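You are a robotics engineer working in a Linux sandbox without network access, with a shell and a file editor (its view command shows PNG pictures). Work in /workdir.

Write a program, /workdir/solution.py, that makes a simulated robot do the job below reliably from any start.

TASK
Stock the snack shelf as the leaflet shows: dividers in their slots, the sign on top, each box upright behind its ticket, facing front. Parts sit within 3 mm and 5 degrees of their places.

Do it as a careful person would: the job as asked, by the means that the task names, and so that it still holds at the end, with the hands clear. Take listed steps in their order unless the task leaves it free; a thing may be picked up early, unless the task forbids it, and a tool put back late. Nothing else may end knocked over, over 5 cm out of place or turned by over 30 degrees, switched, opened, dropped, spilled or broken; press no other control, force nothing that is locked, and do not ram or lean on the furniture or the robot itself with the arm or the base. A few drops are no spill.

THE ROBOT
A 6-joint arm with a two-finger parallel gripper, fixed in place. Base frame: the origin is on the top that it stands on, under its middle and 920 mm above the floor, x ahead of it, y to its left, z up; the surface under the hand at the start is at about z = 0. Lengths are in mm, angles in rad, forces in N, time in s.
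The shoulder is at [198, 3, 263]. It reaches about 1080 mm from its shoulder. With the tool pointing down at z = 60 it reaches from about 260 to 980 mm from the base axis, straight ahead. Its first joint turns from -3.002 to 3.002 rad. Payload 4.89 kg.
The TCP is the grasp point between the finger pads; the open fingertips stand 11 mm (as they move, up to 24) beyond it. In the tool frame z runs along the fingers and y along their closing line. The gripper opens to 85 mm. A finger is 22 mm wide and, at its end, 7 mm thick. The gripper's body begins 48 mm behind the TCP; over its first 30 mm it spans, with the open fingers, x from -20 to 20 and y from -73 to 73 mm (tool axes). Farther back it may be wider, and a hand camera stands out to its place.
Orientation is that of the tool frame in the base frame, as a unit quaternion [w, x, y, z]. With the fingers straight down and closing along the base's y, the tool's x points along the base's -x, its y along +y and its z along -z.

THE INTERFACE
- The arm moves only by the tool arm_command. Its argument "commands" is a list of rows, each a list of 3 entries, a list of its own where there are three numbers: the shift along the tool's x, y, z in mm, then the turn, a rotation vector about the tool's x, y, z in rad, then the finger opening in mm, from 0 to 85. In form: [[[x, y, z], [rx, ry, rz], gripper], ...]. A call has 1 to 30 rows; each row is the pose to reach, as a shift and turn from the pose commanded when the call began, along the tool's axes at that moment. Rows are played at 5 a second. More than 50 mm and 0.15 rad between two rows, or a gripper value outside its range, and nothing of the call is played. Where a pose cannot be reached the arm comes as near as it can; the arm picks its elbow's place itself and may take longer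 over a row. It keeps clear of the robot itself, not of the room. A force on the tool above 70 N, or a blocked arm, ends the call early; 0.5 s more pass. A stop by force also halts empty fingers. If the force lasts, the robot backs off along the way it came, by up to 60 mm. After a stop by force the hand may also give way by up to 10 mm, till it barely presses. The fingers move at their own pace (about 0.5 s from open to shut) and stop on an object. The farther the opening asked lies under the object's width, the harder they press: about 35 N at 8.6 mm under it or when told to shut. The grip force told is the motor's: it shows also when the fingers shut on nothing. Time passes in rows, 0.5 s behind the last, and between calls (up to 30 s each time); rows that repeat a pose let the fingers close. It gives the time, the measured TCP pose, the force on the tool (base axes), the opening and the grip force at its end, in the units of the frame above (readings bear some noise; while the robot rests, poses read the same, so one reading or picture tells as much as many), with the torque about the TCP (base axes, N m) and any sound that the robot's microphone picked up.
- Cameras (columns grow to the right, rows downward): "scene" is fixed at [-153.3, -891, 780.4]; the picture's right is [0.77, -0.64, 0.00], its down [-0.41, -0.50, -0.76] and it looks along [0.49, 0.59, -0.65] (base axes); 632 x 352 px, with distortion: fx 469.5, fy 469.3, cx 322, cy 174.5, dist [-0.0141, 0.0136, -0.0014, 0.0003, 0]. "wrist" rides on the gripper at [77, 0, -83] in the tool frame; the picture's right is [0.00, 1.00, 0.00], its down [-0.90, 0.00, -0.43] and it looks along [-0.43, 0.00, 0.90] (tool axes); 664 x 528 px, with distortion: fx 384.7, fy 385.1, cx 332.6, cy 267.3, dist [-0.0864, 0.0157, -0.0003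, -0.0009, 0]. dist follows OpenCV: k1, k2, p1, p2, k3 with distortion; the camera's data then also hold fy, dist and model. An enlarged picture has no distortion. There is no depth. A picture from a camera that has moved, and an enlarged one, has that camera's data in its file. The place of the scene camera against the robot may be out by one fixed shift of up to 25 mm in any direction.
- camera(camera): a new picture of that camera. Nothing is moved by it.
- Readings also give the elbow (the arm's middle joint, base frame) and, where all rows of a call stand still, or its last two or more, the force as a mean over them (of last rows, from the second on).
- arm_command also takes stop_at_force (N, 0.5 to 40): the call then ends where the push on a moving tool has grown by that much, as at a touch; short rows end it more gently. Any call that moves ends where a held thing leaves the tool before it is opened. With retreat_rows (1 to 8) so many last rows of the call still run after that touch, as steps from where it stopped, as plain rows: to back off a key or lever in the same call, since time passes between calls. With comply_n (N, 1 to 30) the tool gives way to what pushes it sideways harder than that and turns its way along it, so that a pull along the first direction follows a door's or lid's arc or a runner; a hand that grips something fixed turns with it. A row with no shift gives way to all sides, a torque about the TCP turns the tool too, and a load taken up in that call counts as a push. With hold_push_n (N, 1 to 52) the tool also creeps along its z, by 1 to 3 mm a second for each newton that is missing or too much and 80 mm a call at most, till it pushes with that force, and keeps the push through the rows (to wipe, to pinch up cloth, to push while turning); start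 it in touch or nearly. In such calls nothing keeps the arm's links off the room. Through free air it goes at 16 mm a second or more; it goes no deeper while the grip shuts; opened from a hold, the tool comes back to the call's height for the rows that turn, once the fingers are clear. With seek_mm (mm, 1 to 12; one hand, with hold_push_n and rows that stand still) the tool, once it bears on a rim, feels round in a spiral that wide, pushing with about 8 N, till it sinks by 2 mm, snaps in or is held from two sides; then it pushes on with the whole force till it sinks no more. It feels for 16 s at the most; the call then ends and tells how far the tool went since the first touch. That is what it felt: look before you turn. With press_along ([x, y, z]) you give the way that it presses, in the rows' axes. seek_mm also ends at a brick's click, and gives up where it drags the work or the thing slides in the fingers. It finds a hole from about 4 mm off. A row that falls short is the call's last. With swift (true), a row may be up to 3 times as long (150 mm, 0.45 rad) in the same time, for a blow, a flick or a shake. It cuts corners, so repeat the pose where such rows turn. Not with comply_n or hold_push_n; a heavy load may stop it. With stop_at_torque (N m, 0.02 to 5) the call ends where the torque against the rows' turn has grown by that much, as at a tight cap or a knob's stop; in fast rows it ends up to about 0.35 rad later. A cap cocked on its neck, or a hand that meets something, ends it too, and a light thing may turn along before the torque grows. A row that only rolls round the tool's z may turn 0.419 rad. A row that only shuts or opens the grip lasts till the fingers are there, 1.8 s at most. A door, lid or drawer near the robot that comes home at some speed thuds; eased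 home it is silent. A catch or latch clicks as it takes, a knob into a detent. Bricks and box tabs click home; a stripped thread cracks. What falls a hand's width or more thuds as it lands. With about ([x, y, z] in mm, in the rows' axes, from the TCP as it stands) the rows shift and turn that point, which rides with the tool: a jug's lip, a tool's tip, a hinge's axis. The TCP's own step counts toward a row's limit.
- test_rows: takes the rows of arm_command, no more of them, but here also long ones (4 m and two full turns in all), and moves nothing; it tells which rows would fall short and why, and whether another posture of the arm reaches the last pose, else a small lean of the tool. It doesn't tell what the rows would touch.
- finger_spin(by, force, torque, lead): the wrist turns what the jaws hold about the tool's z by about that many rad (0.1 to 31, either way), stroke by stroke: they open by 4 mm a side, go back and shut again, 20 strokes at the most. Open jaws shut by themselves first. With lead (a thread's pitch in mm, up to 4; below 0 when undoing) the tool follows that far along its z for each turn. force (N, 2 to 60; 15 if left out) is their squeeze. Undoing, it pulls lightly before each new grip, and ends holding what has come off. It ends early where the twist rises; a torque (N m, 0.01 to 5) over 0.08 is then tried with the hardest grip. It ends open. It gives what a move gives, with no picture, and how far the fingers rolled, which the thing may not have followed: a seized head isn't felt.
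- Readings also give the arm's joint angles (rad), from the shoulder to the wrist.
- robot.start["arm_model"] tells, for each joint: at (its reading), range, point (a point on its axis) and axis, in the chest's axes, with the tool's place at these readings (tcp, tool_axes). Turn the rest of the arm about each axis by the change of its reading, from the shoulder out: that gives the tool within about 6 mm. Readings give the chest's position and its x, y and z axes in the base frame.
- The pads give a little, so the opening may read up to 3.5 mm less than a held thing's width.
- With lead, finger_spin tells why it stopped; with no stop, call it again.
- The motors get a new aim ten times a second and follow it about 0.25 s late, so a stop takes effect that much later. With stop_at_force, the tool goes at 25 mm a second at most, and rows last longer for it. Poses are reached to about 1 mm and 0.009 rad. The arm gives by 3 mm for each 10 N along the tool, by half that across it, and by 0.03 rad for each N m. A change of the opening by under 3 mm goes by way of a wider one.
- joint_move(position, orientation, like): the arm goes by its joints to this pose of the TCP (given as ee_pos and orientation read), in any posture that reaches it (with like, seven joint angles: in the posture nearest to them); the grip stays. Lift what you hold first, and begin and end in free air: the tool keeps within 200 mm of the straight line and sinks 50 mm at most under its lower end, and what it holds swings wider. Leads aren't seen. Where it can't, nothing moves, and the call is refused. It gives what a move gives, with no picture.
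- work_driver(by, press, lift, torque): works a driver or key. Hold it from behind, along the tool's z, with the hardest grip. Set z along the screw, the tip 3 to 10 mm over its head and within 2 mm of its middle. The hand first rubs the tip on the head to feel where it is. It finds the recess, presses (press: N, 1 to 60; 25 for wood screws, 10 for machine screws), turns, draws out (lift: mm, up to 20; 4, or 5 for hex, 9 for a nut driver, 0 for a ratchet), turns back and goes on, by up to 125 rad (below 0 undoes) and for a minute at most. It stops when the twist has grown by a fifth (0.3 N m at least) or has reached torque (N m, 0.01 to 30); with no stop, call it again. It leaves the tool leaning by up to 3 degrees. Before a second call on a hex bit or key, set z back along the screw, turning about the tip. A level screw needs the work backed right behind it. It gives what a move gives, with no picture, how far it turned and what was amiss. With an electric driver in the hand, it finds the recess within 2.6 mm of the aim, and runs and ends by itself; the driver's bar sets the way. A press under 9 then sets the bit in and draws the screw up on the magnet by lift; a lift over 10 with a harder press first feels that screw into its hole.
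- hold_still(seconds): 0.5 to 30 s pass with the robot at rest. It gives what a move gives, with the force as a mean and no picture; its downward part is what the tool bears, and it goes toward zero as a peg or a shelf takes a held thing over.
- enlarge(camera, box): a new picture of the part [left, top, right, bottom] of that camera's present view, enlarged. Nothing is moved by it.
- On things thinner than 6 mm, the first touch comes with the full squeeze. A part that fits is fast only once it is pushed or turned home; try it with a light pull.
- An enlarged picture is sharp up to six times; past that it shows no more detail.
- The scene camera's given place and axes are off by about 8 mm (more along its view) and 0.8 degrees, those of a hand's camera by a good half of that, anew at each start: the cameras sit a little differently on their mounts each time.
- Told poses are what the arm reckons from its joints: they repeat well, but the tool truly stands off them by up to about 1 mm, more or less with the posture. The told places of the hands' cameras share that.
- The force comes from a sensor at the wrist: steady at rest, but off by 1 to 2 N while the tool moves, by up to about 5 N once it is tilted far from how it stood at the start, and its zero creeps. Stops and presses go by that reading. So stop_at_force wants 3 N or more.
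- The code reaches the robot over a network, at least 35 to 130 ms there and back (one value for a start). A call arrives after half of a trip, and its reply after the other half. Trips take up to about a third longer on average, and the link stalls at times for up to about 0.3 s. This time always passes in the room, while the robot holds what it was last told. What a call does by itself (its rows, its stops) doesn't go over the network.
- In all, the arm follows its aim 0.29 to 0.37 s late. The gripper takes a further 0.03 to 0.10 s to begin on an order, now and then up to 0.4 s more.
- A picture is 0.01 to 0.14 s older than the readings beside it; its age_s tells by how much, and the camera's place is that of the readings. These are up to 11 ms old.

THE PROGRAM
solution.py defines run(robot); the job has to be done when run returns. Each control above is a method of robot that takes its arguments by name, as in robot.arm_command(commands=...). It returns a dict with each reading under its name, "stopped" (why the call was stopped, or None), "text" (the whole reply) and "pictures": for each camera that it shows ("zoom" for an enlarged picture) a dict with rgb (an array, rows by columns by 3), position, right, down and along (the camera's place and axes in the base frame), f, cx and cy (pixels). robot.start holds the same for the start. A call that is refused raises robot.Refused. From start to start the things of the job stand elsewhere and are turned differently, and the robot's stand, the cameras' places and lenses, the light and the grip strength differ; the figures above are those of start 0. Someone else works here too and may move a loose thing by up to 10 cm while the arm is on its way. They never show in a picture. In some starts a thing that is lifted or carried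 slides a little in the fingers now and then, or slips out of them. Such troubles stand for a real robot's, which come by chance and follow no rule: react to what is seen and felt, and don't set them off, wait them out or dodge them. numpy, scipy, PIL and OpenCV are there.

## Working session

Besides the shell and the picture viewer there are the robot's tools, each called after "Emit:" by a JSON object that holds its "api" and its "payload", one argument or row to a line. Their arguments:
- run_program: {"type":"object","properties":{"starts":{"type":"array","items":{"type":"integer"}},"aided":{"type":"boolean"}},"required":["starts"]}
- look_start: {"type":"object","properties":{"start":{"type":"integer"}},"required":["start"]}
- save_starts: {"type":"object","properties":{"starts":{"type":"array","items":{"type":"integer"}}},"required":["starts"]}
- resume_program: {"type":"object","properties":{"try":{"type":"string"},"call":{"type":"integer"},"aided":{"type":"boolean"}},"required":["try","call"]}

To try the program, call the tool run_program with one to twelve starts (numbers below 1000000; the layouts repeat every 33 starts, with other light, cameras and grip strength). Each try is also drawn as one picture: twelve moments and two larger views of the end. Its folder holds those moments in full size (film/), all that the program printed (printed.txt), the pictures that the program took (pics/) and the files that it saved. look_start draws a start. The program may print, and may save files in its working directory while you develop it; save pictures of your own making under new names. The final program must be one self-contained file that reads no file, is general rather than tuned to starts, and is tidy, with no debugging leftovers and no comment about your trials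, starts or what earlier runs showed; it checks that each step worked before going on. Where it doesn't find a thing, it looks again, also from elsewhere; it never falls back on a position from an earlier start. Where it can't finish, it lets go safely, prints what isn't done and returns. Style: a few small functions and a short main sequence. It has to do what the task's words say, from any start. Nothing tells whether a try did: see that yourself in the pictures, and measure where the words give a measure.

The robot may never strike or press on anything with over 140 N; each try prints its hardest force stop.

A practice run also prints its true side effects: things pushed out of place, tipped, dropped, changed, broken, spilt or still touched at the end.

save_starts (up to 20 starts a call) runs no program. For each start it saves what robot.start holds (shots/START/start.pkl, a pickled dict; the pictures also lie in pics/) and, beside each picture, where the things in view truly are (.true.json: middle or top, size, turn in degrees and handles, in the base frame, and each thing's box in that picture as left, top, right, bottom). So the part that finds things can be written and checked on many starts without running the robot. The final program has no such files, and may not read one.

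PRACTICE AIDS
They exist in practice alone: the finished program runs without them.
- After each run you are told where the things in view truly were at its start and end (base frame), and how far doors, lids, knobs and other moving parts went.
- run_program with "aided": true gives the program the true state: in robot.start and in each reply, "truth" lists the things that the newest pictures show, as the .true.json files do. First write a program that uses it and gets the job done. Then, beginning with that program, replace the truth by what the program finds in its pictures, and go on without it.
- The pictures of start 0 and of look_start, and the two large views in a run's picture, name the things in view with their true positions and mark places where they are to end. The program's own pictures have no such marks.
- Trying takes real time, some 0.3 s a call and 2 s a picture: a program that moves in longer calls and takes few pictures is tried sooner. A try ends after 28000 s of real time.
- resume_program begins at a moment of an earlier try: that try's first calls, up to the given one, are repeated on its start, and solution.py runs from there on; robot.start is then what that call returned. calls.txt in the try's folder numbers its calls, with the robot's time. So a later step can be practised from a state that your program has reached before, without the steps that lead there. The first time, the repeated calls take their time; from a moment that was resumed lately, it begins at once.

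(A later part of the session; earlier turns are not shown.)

```bash
cd /workdir && wc -l src/*.py && cat build.sh && cat src/c_arm.py
```

```text
  259 src/a_geometry.py
  284 src/b_vision.py
  183 src/c_arm.py
  496 src/d_job.py
  133 src/z_debug.py
 1355 total
#!/bin/sh
cd /workdir
if [ "$1" = final ]; then cat src/[a-d]_*.py > solution.py; else cat src/[a-d]_*.py src/z_debug.py > solution.py; fi
python3 -m py_compile solution.py && wc -l solution.py


# ---------------------------------------------------------------- the arm

DOWN = pose(pitch=180)      # fingers straight down, the camera toward -x
CRUISE = 118                # whatever crosses the table stays above this height
SAG = 22                    # room for a load to slide down in the fingers
CEILING = 372               # the TCP stays below this one


class Trouble(Exception):
    """A step did not work."""


def joints(tool, flipped):
    """The six joint angles (rad) for a tool pose, elbow up, with the wrist flipped or not."""
    wrist = tool[:3, 3] - 242.1 * tool[:3, 2] - (60, 0, 263)
    pan = np.arctan2(wrist[1], wrist[0]) - np.arcsin(134 / max(norm(wrist[:2]), 134))
    ahead, side = np.array([[np.cos(pan), np.sin(pan), 0], [-np.sin(pan), np.cos(pan), 0]])
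    sign = -1 if flipped else 1
    link = sign * np.cross(tool[:3, 2], side)
    link /= norm(link)
    out, up = (wrist - 100 * link) @ ahead, wrist[2] - 100 * link[2]
    elbow = np.arccos(np.clip((out ** 2 + up ** 2 - 425 ** 2 - 392 ** 2) / (2 * 425 * 392), -1, 1))
    lift = np.arctan2(out, up) - np.arctan2(392 * np.sin(elbow), 425 + 392 * np.cos(elbow))
    bend = lift + elbow + np.arctan2(sign * link[2], sign * link @ ahead) - np.pi * flipped
    return np.array([pan, lift, elbow, bend, sign * np.arccos(tool[:3, 2] @ side),
                     np.arctan2(link @ tool[:3, 1], -link @ tool[:3, 0])])


def reachable(tool, flipped, spare=0.0):
    """Whether the joints allow a pose, with so many rad to spare."""
    _, _, elbow, bend, _, roll = joints(tool, flipped)
    off_axis = norm(tool[:2, 3] - 242.1 * tool[:2, 2] - (60, 0))
    return (0.2 < elbow < 2.79 - spare and bend > spare - 1.14 and abs(roll) < 3.03 - 3 * spare
            and off_axis > 145)


def arm_room(tool, flipped):
    """How far the hand keeps from the middle of the upper arm."""
    pan, lift = np.degrees(joints(tool, flipped)[:2])
    upper_arm = pose(60, 0, 263, yaw=pan, pitch=lift) @ pose(y=137)
    points = apply(inv(upper_arm) @ tool, hand_shape(85).points)
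    return norm(np.minimum(points, (np.inf, np.inf, 0)), axis=1).min()


def raised(tool, by=0, to=-np.inf):
    return pose(z=max(by, to - tool[2, 3])) @ tool


def highest(tool, z, flipped):
    """The tool raised as near to the height z as the joints allow."""
    lifted = (raised(tool, to=height) for height in np.arange(z, tool[2, 3], -10))
    return next((up for up in lifted if reachable(up, flipped, 0.01)), tool)


def line(a, b, flipped, step=42):
    """Poses from a to b, on an arc round the base, turning the way that the wrist allows."""
    change = np.degrees(joints(b, flipped) - joints(a, flipped))
    swing, turn = bearing(b) - bearing(a), heading(b) - heading(a)
    turn += 360 * round((change[0] - change[5] - turn) / 360)
    tilt = offset(a, pose(yaw=-turn) @ b)[3:]
    shift = (pose(yaw=-swing) @ b - a)[:3, 3]
    length = np.hypot(norm(shift), np.radians(swing) * max(norm(a[:2, 3]), norm(b[:2, 3])))
    count = 1 + int(max(length, 6 * (abs(turn) + norm(tilt))) / step)
    path = []
    for t in np.arange(1, count + 1) / count:
        path.append(pose(yaw=t * turn) @ a @ twist([0, 0, 0, *t * tilt]))
        path[-1][:3, 3] = apply(pose(yaw=t * swing), a[:3, 3] + t * shift)
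    return path


def through(stations, flipped, step=42):
    return [tool for a, b in zip(stations, stations[1:]) if not np.allclose(a, b)
            for tool in line(a, b, flipped, step)]


def gap(shape, where, things):
    """How near a shape at that pose comes to the things."""
    points, faces, least = apply(where, shape.points), shape.faces(where), 99
    for thing in things:
        if norm(thing.at[:2, 3] - where[:2, 3]) < thing.size[0] / 2 + 150:
            least = min(least, distance(points, thing.shape.faces(thing.at)).min(),
                        distance(apply(thing.at, thing.shape.points), faces).min())
    return least


class Arm:
    def __init__(self, robot):
        self.robot, self.mount, self.opening = robot, np.eye(4), 85
        self.read(robot.start)

    def call(self, control, **arguments):
        try:
            return getattr(self.robot, control)(**arguments)
        except self.robot.Refused as refusal:
            raise Trouble(f"{control} was refused: {refusal}") from refusal

    def read(self, reply):
        self.tool = frame(Rotation.from_quat(np.roll(reply["orientation"], -1)), reply["ee_pos"])
        self.width, self.flipped = reply["width"], reply["joint angles"][5] < 0
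        self.force = reply["grasp_force"]
        self.holding = self.width > 1 and self.force > 1.2
        return reply.get("stopped")

    def rows(self, path):
        rows, turn = [], np.zeros(3)
        for step in (offset(self.tool, tool) for tool in path):
            long_way = step[3:] * (1 - 360 / (norm(step[3:]) + 1e-9))
            turn = min(step[3:], long_way, key=lambda one: norm(one - turn))
            rows.append([step[:3].tolist(), np.radians(turn).tolist(), float(self.opening)])
        return rows

    def allows(self, *paths):
        """Ask the robot whether it can follow paths, one after the other, without meeting itself."""
        sparse = [tool for path in paths
                  for tool in path[::-1][::1 + len(path) // (30 // len(paths))][::-1]]
        rows = [row for row in self.rows(sparse) if norm(row[1]) < 5.9]     # a full turn has no axis
        return "every row" in self.call("test_rows", commands=rows)["text"]

    def follow(self, path, **stops):
        """Play a path; gives the reason if it was stopped."""
        for first in range(0, len(path), 24):
            piece = path[first:first + 24]
            rows = self.rows(piece + piece[-1:])
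            stopped = self.read(self.call("arm_command", commands=rows, **stops))
            if stopped or norm(offset(piece[-1], self.tool)) > 6:
                return stopped or "the arm fell short"
        return None

    def play(self, path, **stops):
        stopped = self.follow(path, **stops)
        if stopped:
            raise Trouble(stopped)

    def move(self, goal, step=42, **stops):
        self.play(line(self.tool, goal, self.flipped, step), **stops)

    def descend(self, goal, above, step, force):
        """Go over a goal, then down to so far above it; tells whether a touch came first."""
        stations = [self.tool, raised(goal, to=self.tool[2, 3]), raised(goal, above)]
        return bool(self.follow(through(stations, self.flipped, step), stop_at_force=force))

    def grip(self, opening):
        self.opening = np.clip(opening, 0, 85)
        return self.follow([self.tool] * 2)

    def squeeze(self, opening):
        """Close on a part; if it gives way under the fingers, take hold anew, a little tighter."""
        if self.grip(opening):
            self.grip(opening + 14)
            self.grip(opening - 1.4)

    def held_fast(self, way):
        """Whether the load resists a small move sideways, as it does in a socket."""
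        start = raised(self.tool, 1.5)
        self.move(start)
        stopped = self.follow(line(start, pose(*5 * way) @ start, self.flipped, 0.7), stop_at_force=4)
        self.move(start)
        return bool(stopped) and self.holding

    def feel_in(self):
        """Press down and feel round for the opening that the held part has missed."""
        self.read(self.call("arm_command", commands=self.rows([self.tool] * 10), hold_push_n=8,
                            seek_mm=4, press_along=(-self.tool[2, :3]).tolist()))

    def flip_wrist(self):
        angles = np.insert(joints(self.tool, not self.flipped), 2, 0)
        quaternion = np.roll(Rotation.from_matrix(self.tool[:3, :3]).as_quat(), 1)
        self.read(self.call("joint_move", position=self.tool[:3, 3].tolist(),
                            orientation=quaternion.tolist(), like=angles.tolist()))

    def look(self, at=None):
        """A view from where the hand is; enlarged round a point, if one is given."""
        picture = self.call("camera", camera="wrist")["pictures"]["wrist"]
        view = View(picture, self.tool, self.width, self.mount)
        if at is not None:
            size = np.array(picture["rgb"].shape[1::-1])
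            corner = np.clip(view.project(at[None])[0] - MARGIN - size / 6, 0, size * 2 / 3)
            box = np.r_[corner, corner + size / 3].astype(int).tolist()
            picture = self.call("enlarge", camera="wrist", box=box)["pictures"]["zoom"]
            view = View(picture, self.tool, self.width, self.mount)
        return view
```

```bash
cd /workdir && cat src/d_job.py
```

```text
# ---------------------------------------------------------------- planning

@dataclass
class Plan:
    """How a part is taken and where it is set down."""
    cost: float
    flipped: bool
    span: int               # the part's size between the pads
    grasp: np.ndarray       # the tool's pose in the part's frame
    twin: np.ndarray        # the half turn, if any, by which the part is taken the other way round
    seat: np.ndarray        # the part's pose as it is set down
    final: bool = True      # whether that is its place on the shelf

    def pick(self, part):
        return part.at @ self.twin @ self.grasp


def overhead(x, y, z=340):
    """The tool pose with the camera looking straight down, the fingers leading to the left."""
    return pose(x, y, z, yaw=np.degrees(np.arctan2(y, x)) + 90, pitch=25) @ DOWN


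@lru_cache
def grasps(part):
    """Ways to hold a part from above, as (cost, span, tool pose in the part's frame)."""
    width, thickness, _ = part.size
    grips = [(0, thickness, yaw) for yaw in (0, 180) if thickness < 80]
    grips += [(4, width, yaw) for yaw in (90, 270) if width < (80 if part.fallen else 40)]
    tilts = range(-60, 61, 10) if part.fallen else range(-40, 41, 10)
    shifts, found = (0,) if part.socket and not part.fallen else (0, -12, 12), []
    for (cost, span, yaw), tilt, shift, less in product(grips, tilts, shifts, range(0, 25, 4)):
        sin, cos = np.sin(np.radians(abs(tilt))), np.cos(np.radians(tilt))
        depth = part.depth - less - 11 * sin
        touch = min(38, depth / cos) / 2        # from the fingertips to the middle of the contact
        tool = (pose(yaw=yaw) @ pose(shift, 0, touch * cos - depth, pitch=tilt) @ DOWN
                @ pose(z=touch - fingertip(span)))
        if (depth > 11 or not less) and distance(part.shape.points, hand_shape(span + 16).faces(tool)).min() > 6:
            shallow = less / 3 + max(0, 28 - depth) ** 2 / 14
            found.append((cost + abs(tilt / 10) ** 1.5 + abs(shift) / 4 + shallow, span, tool))
    return found


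def leaning(part, lean):
    """A part tipped to its front about its foot."""
    height = part.size[2]
    rise = part.size[1] / 2 * np.sin(np.radians(abs(lean)))
    return pose(z=rise - height, roll=lean) @ pose(z=height)


def plans(part, seats, things):
    """Ways to bring a part to one of the (cost, seat) pairs that the joints and the things
    around allow, roughly the best first."""
    room = lru_cache(None)(lambda span, tool: gap(hand_shape(span), np.frombuffer(tool).reshape(4, 4), things))
    twins, waiting = [np.eye(4)] + [HALF_TURN] * part.reversible, []
    options = [Plan(cost + extra + 2 * flipped, flipped, span, grasp, twin, seat)
               for (cost, span, grasp), (extra, seat), twin, flipped
               in product(grasps(part), seats, twins, (False, True)) if seat[2] @ grasp[:, 2] < -0.6]
    for number, plan in enumerate(sorted(options, key=lambda one: one.cost)):
        while waiting and waiting[0][0] <= plan.cost:
            yield heappop(waiting)[2]
        ends = plan.pick(part), plan.seat @ plan.grasp
        if all(reachable(tool, plan.flipped, 0.03) for tool in (*ends, raised(ends[0], 60))):
            to_arm = min(arm_room(tool, plan.flipped) for tool in ends)
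            to_things = np.array([room(plan.span, tool.tobytes()) for tool in ends])
            lowest = min(apply(tool, np.vstack(hand_shape(plan.span).corners[6:]))[:, 2].min() for tool in ends)
            if to_arm > 55 and to_things.min() > 4 and lowest > 16:
                roll = joints(ends[1], plan.flipped)[5] - joints(ends[0], plan.flipped)[5]
                plan.cost += (max(0, 85 - to_arm) / 6 + (np.maximum(12 - to_things, 0) ** 2).sum() / 9
                              + abs(roll) / 4)
                heappush(waiting, (plan.cost, number, plan))
    yield from (plan for _, _, plan in sorted(waiting))


def hover(part, seat, held, flipped, things):
    """The tool pose above a seat that keeps the part clear of all, even if it has slid down."""
    lift = next(lift for lift in range(10, 400, 5) if gap(part.shape, raised(seat, lift), things) > 10)
    tool = seat @ inv(held)
    return highest(tool, tool[2, 3] + lift + SAG, flipped)


def routes(start, goal, flipped, moving, things):
    """Clear ways from start to goal, the lowest first: up, across and down. `moving` holds the
    hand and its load as (shape, pose in the tool frame)."""
    hang = max(tool[2, 3] - apply(tool @ on, shape.points)[:, 2].min()
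               for tool in (start, goal) for shape, on in moving)
    detours = [None, (pose(yaw=(bearing(start) + bearing(goal)) / 2) @ pose(480))[:2, 3]]
    detours += [thing.at[:2, 3] + facing(thing.at)[:2, :2] @ (-65, side)
                for thing in things if thing.name == "shelf" for side in (-270, 270)]
    for sag in (SAG, 0)[len(moving) == 1:]:
        for z, detour in product(np.arange(CRUISE + hang + sag, CEILING, 20), detours):
            across = [start, goal]
            if detour is not None:
                across.insert(1, pose(*detour - goal[:2, 3]) @ goal)
            across = [highest(tool, z, flipped) for tool in across]
            path = through([start, *across, goal], flipped) or [goal]
            if (min(tool[2, 3] for tool in across) > CRUISE + hang - 15
                    and all(reachable(tool, flipped) for tool in path)
                    and all(gap(shape, raised(tool @ on, -drop), things) > 9
                            for tool in through(across, flipped, 15)
                            for (shape, on), drop in zip(moving, (0, sag)))):
                yield path


# ---------------------------------------------------------------- the job

class Job:
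    def __init__(self, robot):
        self.arm, self.shelf, self.steps = Arm(robot), make_shelf(), make_steps()
        self.parts = sum(self.steps, [])
        self.spots = []                     # bare places on the table
        self.load, self.held = None, None   # the part in the fingers and its pose in the tool frame
        self.taken = None                   # that pose, and a view, from when a box was taken
        self.span = 0                       # the load's size between the pads

    def things(self, *without):
        """What is known to stand on the table."""
        return [thing for thing in [self.shelf] + self.parts
                if thing.at is not None and thing is not self.load and thing not in without]

    def screens(self, *without):
        """The solids that may hide something from the camera."""
        faces = [thing.shape.faces(thing.at) for thing in self.things(*without)]
        if self.load and self.load not in without:
            faces.append(self.load.shape.faces(self.arm.tool @ self.held))
        return faces

    def lose(self, part, near):
        """Forget where a part, or the one that it stands in for, is."""
        part = next(one for one in self.parts if one.name == part.name)
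        part.at, part.done, part.near = None, False, near[:2, 3]

    def vacant(self, part, where):
        """Whether a part may be at a pose without being, or being in, something else."""
        middle = apply(where, np.array([[0, 0, -part.size[2] / 2]]))
        return gap(part.outline, where, self.things()) > -4 and all(
            distance(middle, faces) > 1 for faces in self.screens(self.shelf))

    # ------------------------------------------------------------ getting about

    def travel(self, *goals):
        """Go to the first of the goals that can be reached."""
        arm = self.arm
        moving = [(hand_shape(round(max(arm.width, arm.opening))), np.eye(4))]
        if self.load:
            moving.append((self.load.shape, self.held))
        for goal in goals:
            while gap(moving[0][0], goal, self.things()) < 10:
                goal = raised(goal, 10)
            ways = routes(arm.tool, goal, arm.flipped, moving, self.things())
            for path in filter(arm.allows, islice(ways, 8)):
                return arm.play(path)
        raise Trouble("there is no way there")

    def set_wrist(self, flipped):
        """Flip the wrist high above the table, where both postures reach."""
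        if flipped != self.arm.flipped:
            self.travel(*(pose(yaw=around) @ pose(450, 0, 340, pitch=-20) @ pose(yaw=yaw) @ DOWN
                          for around in (35, 0, 60) for yaw in (-90, 90)))
            self.arm.flip_wrist()

    # ------------------------------------------------------------ finding things

    def look_from(self, tools, at=None):
        """Views from those of the tool poses that can be reached."""
        self.set_wrist(False)
        self.arm.opening, views = 85, []
        for tool in tools:
            with suppress(Trouble):
                self.travel(tool)
                views.append(self.arm.look(at))
        if not views:
            raise Trouble("there is no way to look at it")
        return views

    def look_round(self, radius):
        bearings = np.radians(np.linspace(-70, 90, 9))
        return self.look_from([overhead(radius * np.cos(b), radius * np.sin(b)) for b in bearings])

    def look_about(self, centre, at=None):
        """Look down on a place from four sides."""
        middle = pose(yaw=bearing(pose(*centre))) @ pose(np.clip(norm(centre), 420, 500))
        return self.look_from([overhead(*(middle @ pose(x, y + 35))[:2, 3])
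                               for x, y in ((-80, -110), (80, -110), (80, 110), (-80, 110))], at)

    def look_at(self, part, grasp, aside=False):
        """Look at a part from above a grasp, or from a little to the side of that."""
        z = max(grasp[2, 3] + max(75, 0.6 * part.size[0]), CRUISE + 28)
        shift = aside * (part.size[2] + 90) / 3
        edge_on = [grasp]
        if abs(grasp[:3, 1] @ part.at[:3, 1]) < 0.7 and not part.fallen:
            edge_on = [pose(*grasp[:3, 3], heading(grasp) + turn) @ DOWN for turn in (90, -90)]
        tools = [highest(tool @ pose(y=y), z, self.arm.flipped) for tool in edge_on for y in {shift, -shift}]
        self.arm.opening = 85 if part.fallen else 60
        self.travel(*sorted(tools, key=lambda tool: abs(norm(tool[:2, 3]) - 420)))
        return self.arm.look()

    def find_shelf(self, views):
        """Find the shelf, then settle its pose and the camera's from four closer views."""
        shelf = self.shelf
        for guess in search(shelf, views, pose(350), 500, 5, keep=2):
            shelf.at = guess
            close = self.look_from([facing(shelf.at) @ pose(*stand) @ DOWN for stand in
                                    [(30, -40, 250, 90, 0), (70, -100, 250, 0, 20),
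                                     (70, 100, 250, 0, 20), (30, 40, 250, -90, 0)]])
            calibrate(shelf, close)
            if fit(shelf.shape, shelf.at, close, np.zeros(6), [1.5])[1] > 0.5:
                return True
            self.arm.mount[:] = np.eye(4)
        shelf.at = None
        return False

    def survey(self):
        """Find the shelf and the parts. The small ones, which hide least, come last."""
        views = next((views for views in map(self.look_round, (470, 540)) if self.find_shelf(views)), None)
        if not views:
            raise Trouble("the shelf was not found")
        self.spots = bare_spots(self.shelf, views)[:4]
        for size, alike in groupby(sorted(self.parts, key=lambda p: p.size[::-1], reverse=True),
                                   key=lambda p: p.size):
            alike = list(alike)
            guess = pose(300, 0, TRAY_FLOOR + size[2], yaw=-90)
            for _, where in sightings(alike[0], views, guess, 750, self.screens(), 4 * len(alike)):
                if alike and self.vacant(alike[0], where):
                    alike.pop(0).at = where

    def candidates(self, forms, views, centre, radius):
        """Where a part may be in one of its forms, as (rating, form, pose), the best first."""
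        guesses = [(forms[0], self.shelf.at @ forms[0].place, 10)]
        for form in forms:
            floors = [2] + [tier[1] for tier in TIERS] * (form.size[2] < 10)
            guesses += [(form, pose(*centre, floor + form.size[2]), radius) for floor in floors]
        found = [(rating, form, where) for form, guess, reach in guesses for rating, where
                 in sightings(form, views, guess, reach, self.screens(), 3, (3, 4, 4))
                 if self.vacant(form, where)]
        return sorted(found, key=lambda one: -one[0])

    def seek(self, part):
        """Find a part again: round where it was lost, else standing anywhere on the table. Gives
        the part if it stands, else a stand-in for it."""
        for local in (True, False)[part.near is None:]:
            forms = [part] + fallen_forms(part) * local
            views = self.look_about(part.near) if local else self.look_round(500)
            found = self.candidates(forms, views, *((part.near, 220) if local else ((300, 0), 750)))
            for _, _, rough in found[:2]:
                close = self.look_about(rough[:2, 3], rough[:3, 3])
                for rating, form, where in self.candidates(forms, close, rough[:2, 3], 40)[:1]:
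                    if rating > 0.5:
                        form.at = where
                        return form
        raise Trouble("it was not found")

    def track_shelf(self, view):
        """Bring the poses of the shelf and of what it bears up to date; gives how they moved."""
        shelf, others = self.shelf, self.screens(self.shelf)
        where, support = fit(shelf.shape, shelf.at, [view], (2, 2, 0.3, 0, 0, 0.2), (3, 1.5), others)
        if support < 0.5:
            where, support = max((fit(shelf.shape, start, [view], (3, 3, 0.3, 0, 0, 1), others=others)
                                  for start in search(shelf, [view], shelf.at, 120, 2, turn=30)),
                                 key=lambda one: one[1])
        if support < 0.45:
            raise Trouble("the shelf is not where it was")
        moved = pose(*where[:3, 3], heading(where)) @ inv(shelf.at)
        for thing in [shelf] + [part for part in self.parts if part.done]:
            thing.at = moved @ thing.at
        return moved

    def in_place(self, part, views):
        """Whether views from above show a part in its place. White boxes show fewer edges."""
        place, others = self.shelf.at @ part.place, self.screens(part)
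        if part.socket:
            return any(norm(offset(place, where)) < 7
                       for _, where in sightings(part, views, place, 4, others, 1, (0.3, 2, 0)))
        where, support = fit_top(part, place, views[-1:], others)
        miss = offset(place, where)
        return support > (0.6 if part.paint[0][0] else 0.4) and norm(miss[:2]) < 3.2 and abs(miss[5]) < 5

    # ------------------------------------------------------------ choosing a plan

    def shelf_seats(self, part):
        """The part's place. A box may go in leaning a little, to keep the hand clear; it then
        starts a little to the front, as it rocks back when it is let go."""
        return [(lean ** 2 / 16, self.shelf.at @ part.place @ pose(y=-lean / 8) @ leaning(part, lean))
                for lean in ((0,) if part.socket else (0, 3, 5, 7, 9))]

    def table_seats(self, rest):
        """The bare places on the table, for a part that rests there in the given way."""
        return [(rank, pose(*spot, yaw=yaw) @ rest)
                for rank, spot in enumerate(self.spots) for yaw in range(0, 360, 45)]

    def seats(self, part):
        """Where a part may go next, as (final, seats), the most useful first: to its place or
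        turned up on the table, else just out into the open."""
        width, _, height = part.size
        if part.place is None:
            yield False, self.table_seats(pose(z=width / 2, pitch=-90) @ pose(z=height / 2))
        else:
            yield True, self.shelf_seats(part)
        if part.fallen or not part.socket:
            yield False, self.table_seats(pose(z=height))

    def workable(self, part, plan):
        """Whether the arm can carry out a plan, with a little to spare toward its base."""
        arm, things, held = self.arm, self.things(part), inv(plan.grasp)
        pick, put = plan.pick(part), plan.seat @ plan.grasp
        over = hover(part, plan.seat, held, plan.flipped, things)
        moving = [(hand_shape(plan.span), np.eye(4)), (part.shape, held)]
        carry = next(routes(pick, over, plan.flipped, moving, things), None)
        if not carry:
            return False
        self.set_wrist(plan.flipped)
        fetch = next(routes(arm.tool, pick, arm.flipped, [(hand_shape(60), np.eye(4))], things), None)
        inward = pose(*-6 * put[:2, 3] / norm(put[:2, 3]))
        return fetch and arm.allows(fetch, carry, [inward @ over], [inward @ put])

    def choose(self, part):
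        """The best workable plan, to the shelf or else to the table. Among like ones, those that
        need no flip of the wrist go first."""
        for final, seats in self.seats(part):
            tried = {False: [], True: []}
            for _, band in groupby(plans(part, seats, self.things(part)), lambda one: one.cost // 4):
                for plan in sorted(band, key=lambda one: one.flipped != self.arm.flipped):
                    wrists = np.array([(tool @ pose(60, 0, -160))[:3, 3]
                                       for tool in (plan.pick(part), plan.seat @ plan.grasp)])
                    if all(norm(wrists - others, axis=1).max() > 9 for others in tried[plan.flipped]):
                        if self.workable(part, plan):
                            return replace(plan, final=final)
                        tried[plan.flipped].append(wrists)
        raise Trouble("there is no way to take it")

    # ------------------------------------------------------------ handling

    def approach(self, part):
        """Go above the part, and look until it is where the plan has it."""
        for _ in range(3):
            plan, expected = self.choose(part), part.at
            views = [self.look_at(part, plan.pick(part), aside)
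                     for aside in ((True, False) if part.socket else (False,))]
            seen = sightings(part, views, expected, 12, self.screens(part), 2)
            if part.fallen:
                seen = [one for one in seen if norm(offset(expected, one[1])) < 20]
            if not seen:
                break
            part.at = fit_top(part, seen[0][1], views, self.screens(part))[0]
            if norm(offset(expected, part.at)) < 6:
                return plan
        self.lose(part, expected)
        raise Trouble("it is not where it was seen")

    def opening(self, part, span, tool, most):
        """How wide the fingers may open round a part without touching its neighbours."""
        return min(span + np.clip(gap(hand_shape(span), tool, self.things(part)), 5, most), 85)

    def pick(self, part, plan):
        arm, grasp = self.arm, plan.pick(part)
        arm.opening = wide = self.opening(part, plan.span, grasp, 14)
        arm.move(raised(grasp, to=arm.tool[2, 3]), 15)
        if part.size[2] < 10:       # too thin to judge its height by sight: feel for the table
            arm.follow(line(arm.tool, raised(grasp, -6), arm.flipped, 3), stop_at_force=4)
            arm.move(raised(arm.tool, 1.5))
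        else:
            arm.move(grasp, 5, stop_at_force=6)
        arm.squeeze(plan.span - part.pinch)
        if not arm.holding or abs(arm.width - plan.span + 3) > 7:
            arm.grip(max(wide, arm.width + 4))
            raise Trouble("the grasp missed")
        x, _, z = offset(grasp, arm.tool)[:3]
        self.load, self.held, self.span = part, pose(-x, 0, -z) @ inv(plan.grasp), plan.span
        self.taken = None if part.skin is None else (self.held, arm.look())
        width = arm.width
        arm.move(raised(arm.tool, 25), 8)
        if arm.width < width - 1.5:
            self.drop()
            raise Trouble("the fingers slid off it")

    def check_hold(self, view):
        """Measure how the load sits in the fingers: it may have slid, or turned at a bump."""
        if not self.arm.holding:
            raise Trouble("it left the fingers")
        if self.taken:
            held, marks = fit_hold(self.load, *self.taken, view)
            if marks > 12:
                self.held = held

    def plug_in(self, seat):
        """Lower the load into a socket, feeling for it if need be; tells whether it is home."""
        arm, part, goal = self.arm, self.load, seat @ inv(self.held)
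        above = lambda: arm.tool[2, 3] - goal[2, 3]
        if not arm.descend(goal, part.socket + 20, 5, 6):
            arm.descend(goal, -13, 2.5, 6)
        for _ in range(3):
            if arm.holding and above() > 4:
                arm.feel_in()
            if not arm.holding or above() < -12:
                return False
            if above() < 4 or arm.held_fast(seat[:3, np.argmin(part.size)]):
                return True
        return False

    def set_down(self, seat):
        """Lower the load until it bears; tells whether it then rests squarely on the seat."""
        arm, goal = self.arm, seat @ inv(self.held)
        if not arm.descend(goal, 50, 5, 4):
            arm.descend(goal, -1 if self.taken else -8, 4, 4)
        self.check_hold(arm.look())
        miss = offset(seat, arm.tool @ self.held)
        return not self.taken or (miss[2] < 5 and abs(miss[4]) < 4)

    def put(self, seat, final):
        """Bring the load over a seat and lower it in. A bump tips it; then try a little aside."""
        arm, part, aside = self.arm, self.load, 0
        lower = self.plug_in if part.socket and (final or not part.fallen) else self.set_down
        for _ in range(4):
            self.travel(hover(part, seat, self.held, arm.flipped, self.things()))
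            view = arm.look()
            self.check_hold(view)
            if final:
                seat = self.track_shelf(view) @ seat
            if lower(seat @ pose(aside)):
                return self.release(self.shelf.at @ part.place if final else seat)
            if self.taken:
                aside += 1.3 * np.sign(offset(seat, arm.tool @ self.held)[4])
        raise Trouble("it does not go in")

    def release(self, rest):
        arm, part = self.arm, self.load
        part.at, self.load = rest, None
        if part.fallen:
            self.lose(part, rest)
        arm.grip(self.opening(part, self.span, arm.tool, 10))
        arm.move(raised(arm.tool, 55), 12)

    def drop(self):
        """Open the fingers on a load that has slipped, or that has nowhere to go."""
        self.lose(self.load, self.arm.tool)
        self.load = None
        self.arm.grip(self.span + 10)

    def verify(self, part, grasp):
        """Look whether the part stands in its place, from a second side if in doubt."""
        part.at, views = self.shelf.at @ part.place, []
        for aside in (False, True):
            views.append(self.look_at(part, grasp, aside))
            if self.in_place(part, views):
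                part.done = True
                return
        self.lose(part, part.at)
        raise Trouble("it is not in its place")

    def stock(self, part):
        """Bring a part to its place, by way of the bare table if it cannot go there as it lies."""
        for _ in range(4):
            form = self.seek(part) if part.at is None else part
            if form is part and norm(offset(self.shelf.at @ part.place, part.at)) < 3.2:
                part.done = True
                return
            plan = self.approach(form)
            self.pick(form, plan)
            self.put(plan.seat, plan.final)
            if plan.final:
                return self.verify(part, form.at @ plan.grasp)
        raise Trouble("it does not stand up")

    def recover(self):
        """Set down what is still held, and get the hand clear."""
        arm, part = self.arm, self.load
        if part:
            turn = heading(arm.tool @ self.held)
            seats = [pose(*spot, part.size[2], turn) for spot in self.spots]
            for seat in [part.at] * 2 if part.socket and not part.fallen else seats:
                if self.load and arm.holding:
                    with suppress(Trouble):
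                        self.put(seat, final=False)
        if self.load:
            self.drop()
        arm.follow(line(arm.tool, highest(arm.tool, arm.tool[2, 3] + 60, arm.flipped), arm.flipped, 12))

    def attempt(self, name, action, *arguments):
        """Do something, and recover if it does not work."""
        try:
            action(*arguments)
        except Trouble as trouble:
            print(f"{name}: {trouble}")
            with suppress(Trouble):
                self.recover()


def run(robot):
    job = Job(robot)
    job.attempt("survey", job.survey)
    for step in job.steps if job.spots else []:
        for part in 2 * [part for part in step for _ in range(2)]:
            if not part.done:
                job.attempt(part.name, job.stock, part)
    print("Not done:", [part.name for part in job.parts if not part.done])
```

```bash
cd /workdir && cat src/a_geometry.py
```

```text
"""Stock the snack shelf as its leaflet shows: dividers, sign, back row, front row.

Things are found by fitting their edges to wrist-camera pictures. Poses are 4 x 4 matrices in
mm, angles are in degrees unless said otherwise. A part's own frame lies in the middle of its
top: x along its width, y to its back, z up. The shelf's lies in the middle of its underside.
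"""
from contextlib import suppress
from dataclasses import dataclass, field, replace
from functools import cached_property, lru_cache
from heapq import heappop, heappush
from itertools import groupby, islice, product

import cv2
import numpy as np
from numpy.linalg import inv, norm
from scipy.optimize import least_squares
from scipy.spatial.transform import Rotation


# ---------------------------------------------------------------- geometry

def frame(rotation, position):
    result = np.eye(4)
    result[:3, :3], result[:3, 3] = rotation.as_matrix(), position
    return result


def pose(x=0, y=0, z=0, yaw=0, pitch=0, roll=0):
    return frame(Rotation.from_euler("ZYX", [yaw, pitch, roll], degrees=True), (x, y, z))


def twist(six):
    """The pose for a shift and a rotation vector."""
    return frame(Rotation.from_rotvec(six[3:], degrees=True), six[:3])


def offset(a, b):
    """Shift and rotation vector from pose a to pose b, in a's axes."""
    step = inv(a) @ b
    return np.r_[step[:3, 3], Rotation.from_matrix(step[:3, :3]).as_rotvec(degrees=True)]


def apply(transform, points):
    return points @ transform[:3, :3].T + transform[:3, 3]


def heading(transform):
    """How far a pose is turned about the vertical, judged by its y axis."""
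    return np.degrees(np.arctan2(-transform[0, 1], transform[1, 1]))


def bearing(transform):
    """The direction in which a pose lies from the robot."""
    return np.degrees(np.arctan2(transform[1, 3], transform[0, 3]))


def facing(transform):
    """The pose turned by a quarter, so that its x axis points away from the robot."""
    return transform @ pose(yaw=90 if transform[:2, 1] @ transform[:2, 3] > 0 else -90)


def block(x0, x1, y0, y1, z0, z1):
    return x0, x1, [(y0, z0), (y1, z0), (y1, z1), (y0, z1)]


def patch(x0, x1, y0, y1, z0=0, z1=0):
    """Points spread over a rectangle."""
    axes = [np.linspace(a, b, 1 + int(abs(b - a) / 2)) for a, b in ((x0, x1), (y0, y1), (z0, z1))]
    return np.array(list(product(*axes)))


class Shape:
    """Convex prisms along x, each (x0, x1, counter-clockwise outline in y and z). On a plain
    shape all faces have one colour."""

    def __init__(self, prisms, spacing=3.0, plain=False):
        points, ways, planes, corners = [], [], [], []
        for x0, x1, outline in prisms:
            ends = [np.array([(x, y, z) for y, z in outline], float) for x in (x0, x1)]
            edges = {(*a, *b) for a, b in zip(*ends)}
            edges |= {(*end[i - 1], *end[i]) for end in ends for i in range(len(end))}
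            for a, b in (np.reshape(edge, (2, 3)) for edge in sorted(edges)):
                if norm(b - a) > 1:
                    count = int(np.ceil(norm(b - a) / spacing))
                    points += list(a + np.outer((np.arange(count) + 0.5) / count, b - a))
                    ways += [(b - a) / norm(b - a)] * count
            faces = [(-1, 0, 0, x0), (1, 0, 0, -x1)]
            for a, b in zip(np.roll(ends[0], 1, 0), ends[0]):
                out = np.cross(b - a, (1, 0, 0)) / norm(b - a)
                faces.append((*out, -out @ a))
            planes.append((faces + faces)[:7])
            corners.append(np.vstack(ends))
        self.points, self.ways = np.array(points), np.array(ways)
        self.planes, self.corners, self.plain = np.array(planes), corners, plain

    def faces(self, where):
        return self.planes @ inv(where)


def distance(points, faces):
    """A lower bound of each point's distance from the solids; below zero inside them."""
    return (faces[..., :3] @ points.T + faces[..., 3:]).max(1).min(0)


def hidden(points, eye, faces):
    """Which points a solid hides from the eye."""
    a = faces[..., :3] @ points.T + faces[..., 3:] + 0.15
    b = faces[..., :3] @ eye[:, None] + faces[..., 3:] + 0.15
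    cut = a / (a - b + 1e-12)
    enters = np.where((a > 0) & (b < 0), cut, 0).max(1)
    leaves = np.where((a < 0) & (b > 0), cut, 1).min(1)
    return ((enters < leaves) & ~((a > 0) & (b > 0)).any(1)).any(0)


# ---------------------------------------------------------------- the things

TRAY_FLOOR = 4
WHITE = None
HALF_TURN = pose(yaw=180)
# Each tier of the shelf: the middle of its lane, its floor, its slots, and its boxes from left
# to right as (name, width, height, hue, saturation, the side of the lid that bears the date
# label, and how far the fingers pinch it: firmly enough, yet without crushing the contents).
TIERS = [
    (20.3, 78, (-103.9, -29.3, 51.3, 113.9),
     [("pretzels", 88, 100, 217, 0.56, 1, 4.2), ("wafers", 66, 96, 50, 0.69, 1, 1.85),
      ("cocoa", 72, 104, 22, 0.46, 1, 4.2), ("oats", 54, 92, 182, 0.49, 1, 4.2),
      ("cheese bites", 78, 100, 3, 0.6, -1, 4.2)]),
    (-54.8, 22, (-137.9, -51.3, 23.3, 119.9),
     [("gummies", 54, 60, 343, 0.33, -1, 8), ("mints", 78, 70, 120, 0.39, -1, 4.2),
      ("toffee", 66, 66, 30, 0.7, -1, 4.2), ("fig rolls", 88, 74, 275, 0.41, -1, 8),
      ("almonds", 72, 68, 0, 0, 1, 4.2)]),
]
INNER_END, SLOT_DEPTH, SOCKET_Y, SOCKET_TOP, SOCKET_DEPTH = 198.2, 14, 69.4, 112, 26


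@dataclass(eq=False)
class Thing:
    name: str
    shape: Shape
    size: tuple                                   # width, thickness, height
    outline: Shape                                # the edges that show while it stands
    top: Shape = None                             # those of them that tell its place best
    skin: np.ndarray = None                       # points in print that show between the fingers
    paint: list = field(default_factory=list)     # (colour, weight, points)
    lettering: np.ndarray = None                  # points in print that a half turn would miss
    place: np.ndarray = None                      # where it belongs, in the shelf's frame
    socket: float = 0                             # how deep it plugs in there
    reversible: bool = False                      # whether it may go in either way round
    pinch: float = 7                              # how far under its size the fingers shut
    depth: float = 0                              # how far they should reach down its sides
    fallen: bool = False                          # whether it stands in for a part on its side
    at: np.ndarray = None                         # where it was last seen
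    near: np.ndarray = None                       # where it was lost from sight
    done: bool = False


def make_shelf():
    end, wall = INNER_END, [(-76.3, 0), (76.3, 0), (76.3, 112), (-1.4, 112), (-76.3, 50)]
    prisms = [(-end - 5, -end, wall), (end, end + 5, wall)]
    for y, floor, slots, _ in TIERS:
        prisms += [block(-end, end, y - 21.8, y - 18, 0, floor + 12),
                   block(-end, end, y + 18, y + 21.8, 0, floor + 12),
                   block(-end, end, y - 18, y + 18, 0, floor)]
        prisms += [block(x - 2.3, x + 2.3, y - 18, y + 18, floor - 0.5, floor) for x in slots]
    for x in (-70, 70):
        prisms += [block(x - a, x + a, SOCKET_Y - b, SOCKET_Y + b, low, SOCKET_TOP)
                   for a, b, low in ((9.8, 5.2, 0), (6.8, 2.3, SOCKET_TOP - 0.5))]
    shape = Shape(prisms, spacing=5)
    return Thing("shelf", shape, (406, 153, 0), shape)


def make_divider(name, x, y, floor):
    around = [patch(-15, 15, 6, 8), patch(-15, 15, -8, -6),
              patch(20, 28, -2, 2), patch(-28, -20, -2, 2)]
    paint = [(WHITE, 1, patch(-15, 15, -1, 1)), (WHITE, -1, np.vstack(around))]
    whole, upper = (Shape([block(-17, 17, -2, 2, -z, 0)], 1.4, plain=True) for z in (52, 52 - SLOT_DEPTH))
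    return Thing(name, whole, (34, 4, 52), upper, upper, None, paint, socket=SLOT_DEPTH, depth=32,
                 place=pose(x, y, floor - SLOT_DEPTH + 52, yaw=90), reversible=True)


def make_sign():
    whole, upper = (Shape([block(-100, 100, -2, 2, -50, 0), block(-76, -64, -2, 2, -z, -50),
                           block(64, 76, -2, 2, -z, -50)], 2) for z in (145, 145 - SOCKET_DEPTH))
    paint = [(WHITE, 1, patch(-98, 98, -1, 1)),
             (WHITE, -0.7, np.vstack([patch(-98, 98, 5, 7), patch(-98, 98, -7, -5)]))]
    return Thing("sign", whole, (200, 4, 145), upper, upper, None, paint, socket=SOCKET_DEPTH, depth=46,
                 place=pose(0, SOCKET_Y, SOCKET_TOP - SOCKET_DEPTH + 145))


def make_box(name, width, height, hue, saturation, side, pinch, x, y, floor):
    """On a coloured lid the date label and the fold of the flap show as edges."""
    half, label = width / 2 - 0.4, sorted((0.088 * width * side, 0.459 * width * side))
    plain = patch(2 - half, half - 2, -13, -6)
    folds, labels, paint = (-14.6, 14.6), [], [(WHITE, 1, plain)]
    if saturation:
        folds, labels = (-14.6, -12.4, 14.6), [block(*label, -3.5, 9.9, -0.5, 0)]
        paint = [((hue, saturation), 0.7, plain),
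                 (WHITE, 0.3, patch(label[0] + 1, label[1] - 1, -2, 9))]
    panels = [block(-half, half, a, b, -height, 0) for a, b in zip(folds, folds[1:])]
    whole = Shape([block(-half, half, -15, 15, -height, 0)])
    skin = np.vstack([patch(2 - half, half - 2, -11, 11)]
                     + [patch(x, x, -11, 11, 3 - height, -3) for x in (-half, half)])
    return Thing(name, whole, (width, 30, height), Shape(panels + labels, 2.5),
                 Shape([block(-half, half, -14.6, 14.6, -0.5, 0)] + labels, 1.5), skin, paint,
                 patch(6 - half, half - 6, 2.2, 4.4),
                 place=pose(x, y, floor + height), pinch=pinch, depth=40)


@lru_cache
def fallen_forms(part):
    """Stand-ins for a part that lies on another side. Turning their x axis up stands the part
    up, or brings it a quarter turn nearer to that."""
    (x, y, z), (width, _, height), forms = np.eye(3), part.size, []
    sides = [(y, z if width < 80 else x), (x, z)] + [(-z, x)] * (not part.socket)
    for up, new_up in sides * (width < 100):
        axes = np.array([new_up, np.cross(up, new_up), up]).T
        a, b, c = size = tuple(int(side) for side in part.size @ abs(axes))
        inside = pose(z=-height / 2) @ frame(Rotation.from_matrix(axes), up * c / 2)
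        shape = Shape([block(-a / 2, a / 2, -b / 2, b / 2, -c, 0)], 2)
        paint = [(part.paint[0][0], 1, patch(2 - a / 2, a / 2 - 2, 2 - b / 2, b / 2 - 2))]
        form = Thing(part.name, shape, size, shape, shape, None, paint, pinch=part.pinch,
                     depth=min(c - 1, 40), socket=part.socket, reversible=part.reversible, fallen=True)
        if part.socket:
            form.place = part.place @ inside
        else:
            form.lettering = apply(inv(inside), patch(6 - width / 2, width / 2 - 6, -4, 4))
        forms.append(form)
    return forms


def make_steps():
    """The parts of each of the leaflet's steps."""
    dividers, boxes = [], []
    for row, (y, floor, slots, snacks) in zip(("back", "front"), TIERS):
        dividers.append([make_divider(f"{row} divider {i + 1}", x, y, floor)
                         for i, x in enumerate(slots)])
        sides = np.array([-INNER_END - 2, *slots, INNER_END + 2])
        boxes.append([make_box(*snack, x, y, floor)
                      for snack, x in zip(snacks, (sides[:-1] + sides[1:]) / 2)])
    return dividers + [[make_sign()]] + boxes


def fingertip(opening):
    """How far the fingertips stand beyond the TCP."""
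    return 24.4 - 13.4 * ((opening - 8) / 77) ** 2


@lru_cache
def hand_shape(opening):
    """Fingers, links and body, then the wrist and the camera, in the tool frame."""
    y, tip, knuckle = opening / 2, fingertip(opening), 62 + 0.13 * opening
    right = [(11, [(y, tip - 38), (y + 7.5, tip - 38), (y + 7.5, tip), (y, tip)]),
             (14, [(y, tip - 56), (y + 31, tip - 51), (y + 7.5, tip - 33), (y, tip - 33)]),
             (20, [(8, -90), (knuckle, -90), (knuckle, -64), (y + 31, tip - 51), (y, tip - 51)])]
    prisms = [(-x, x, side) for x, outline in right
              for side in (outline, [(-a, b) for a, b in outline[::-1]])]
    prisms += [block(-20, 20, -38, 38, -78, -48), block(-40, 40, -40, 40, -200, -78),
               block(40, 100, -45, 45, -115, -75)]
    return Shape(prisms, spacing=6)
```

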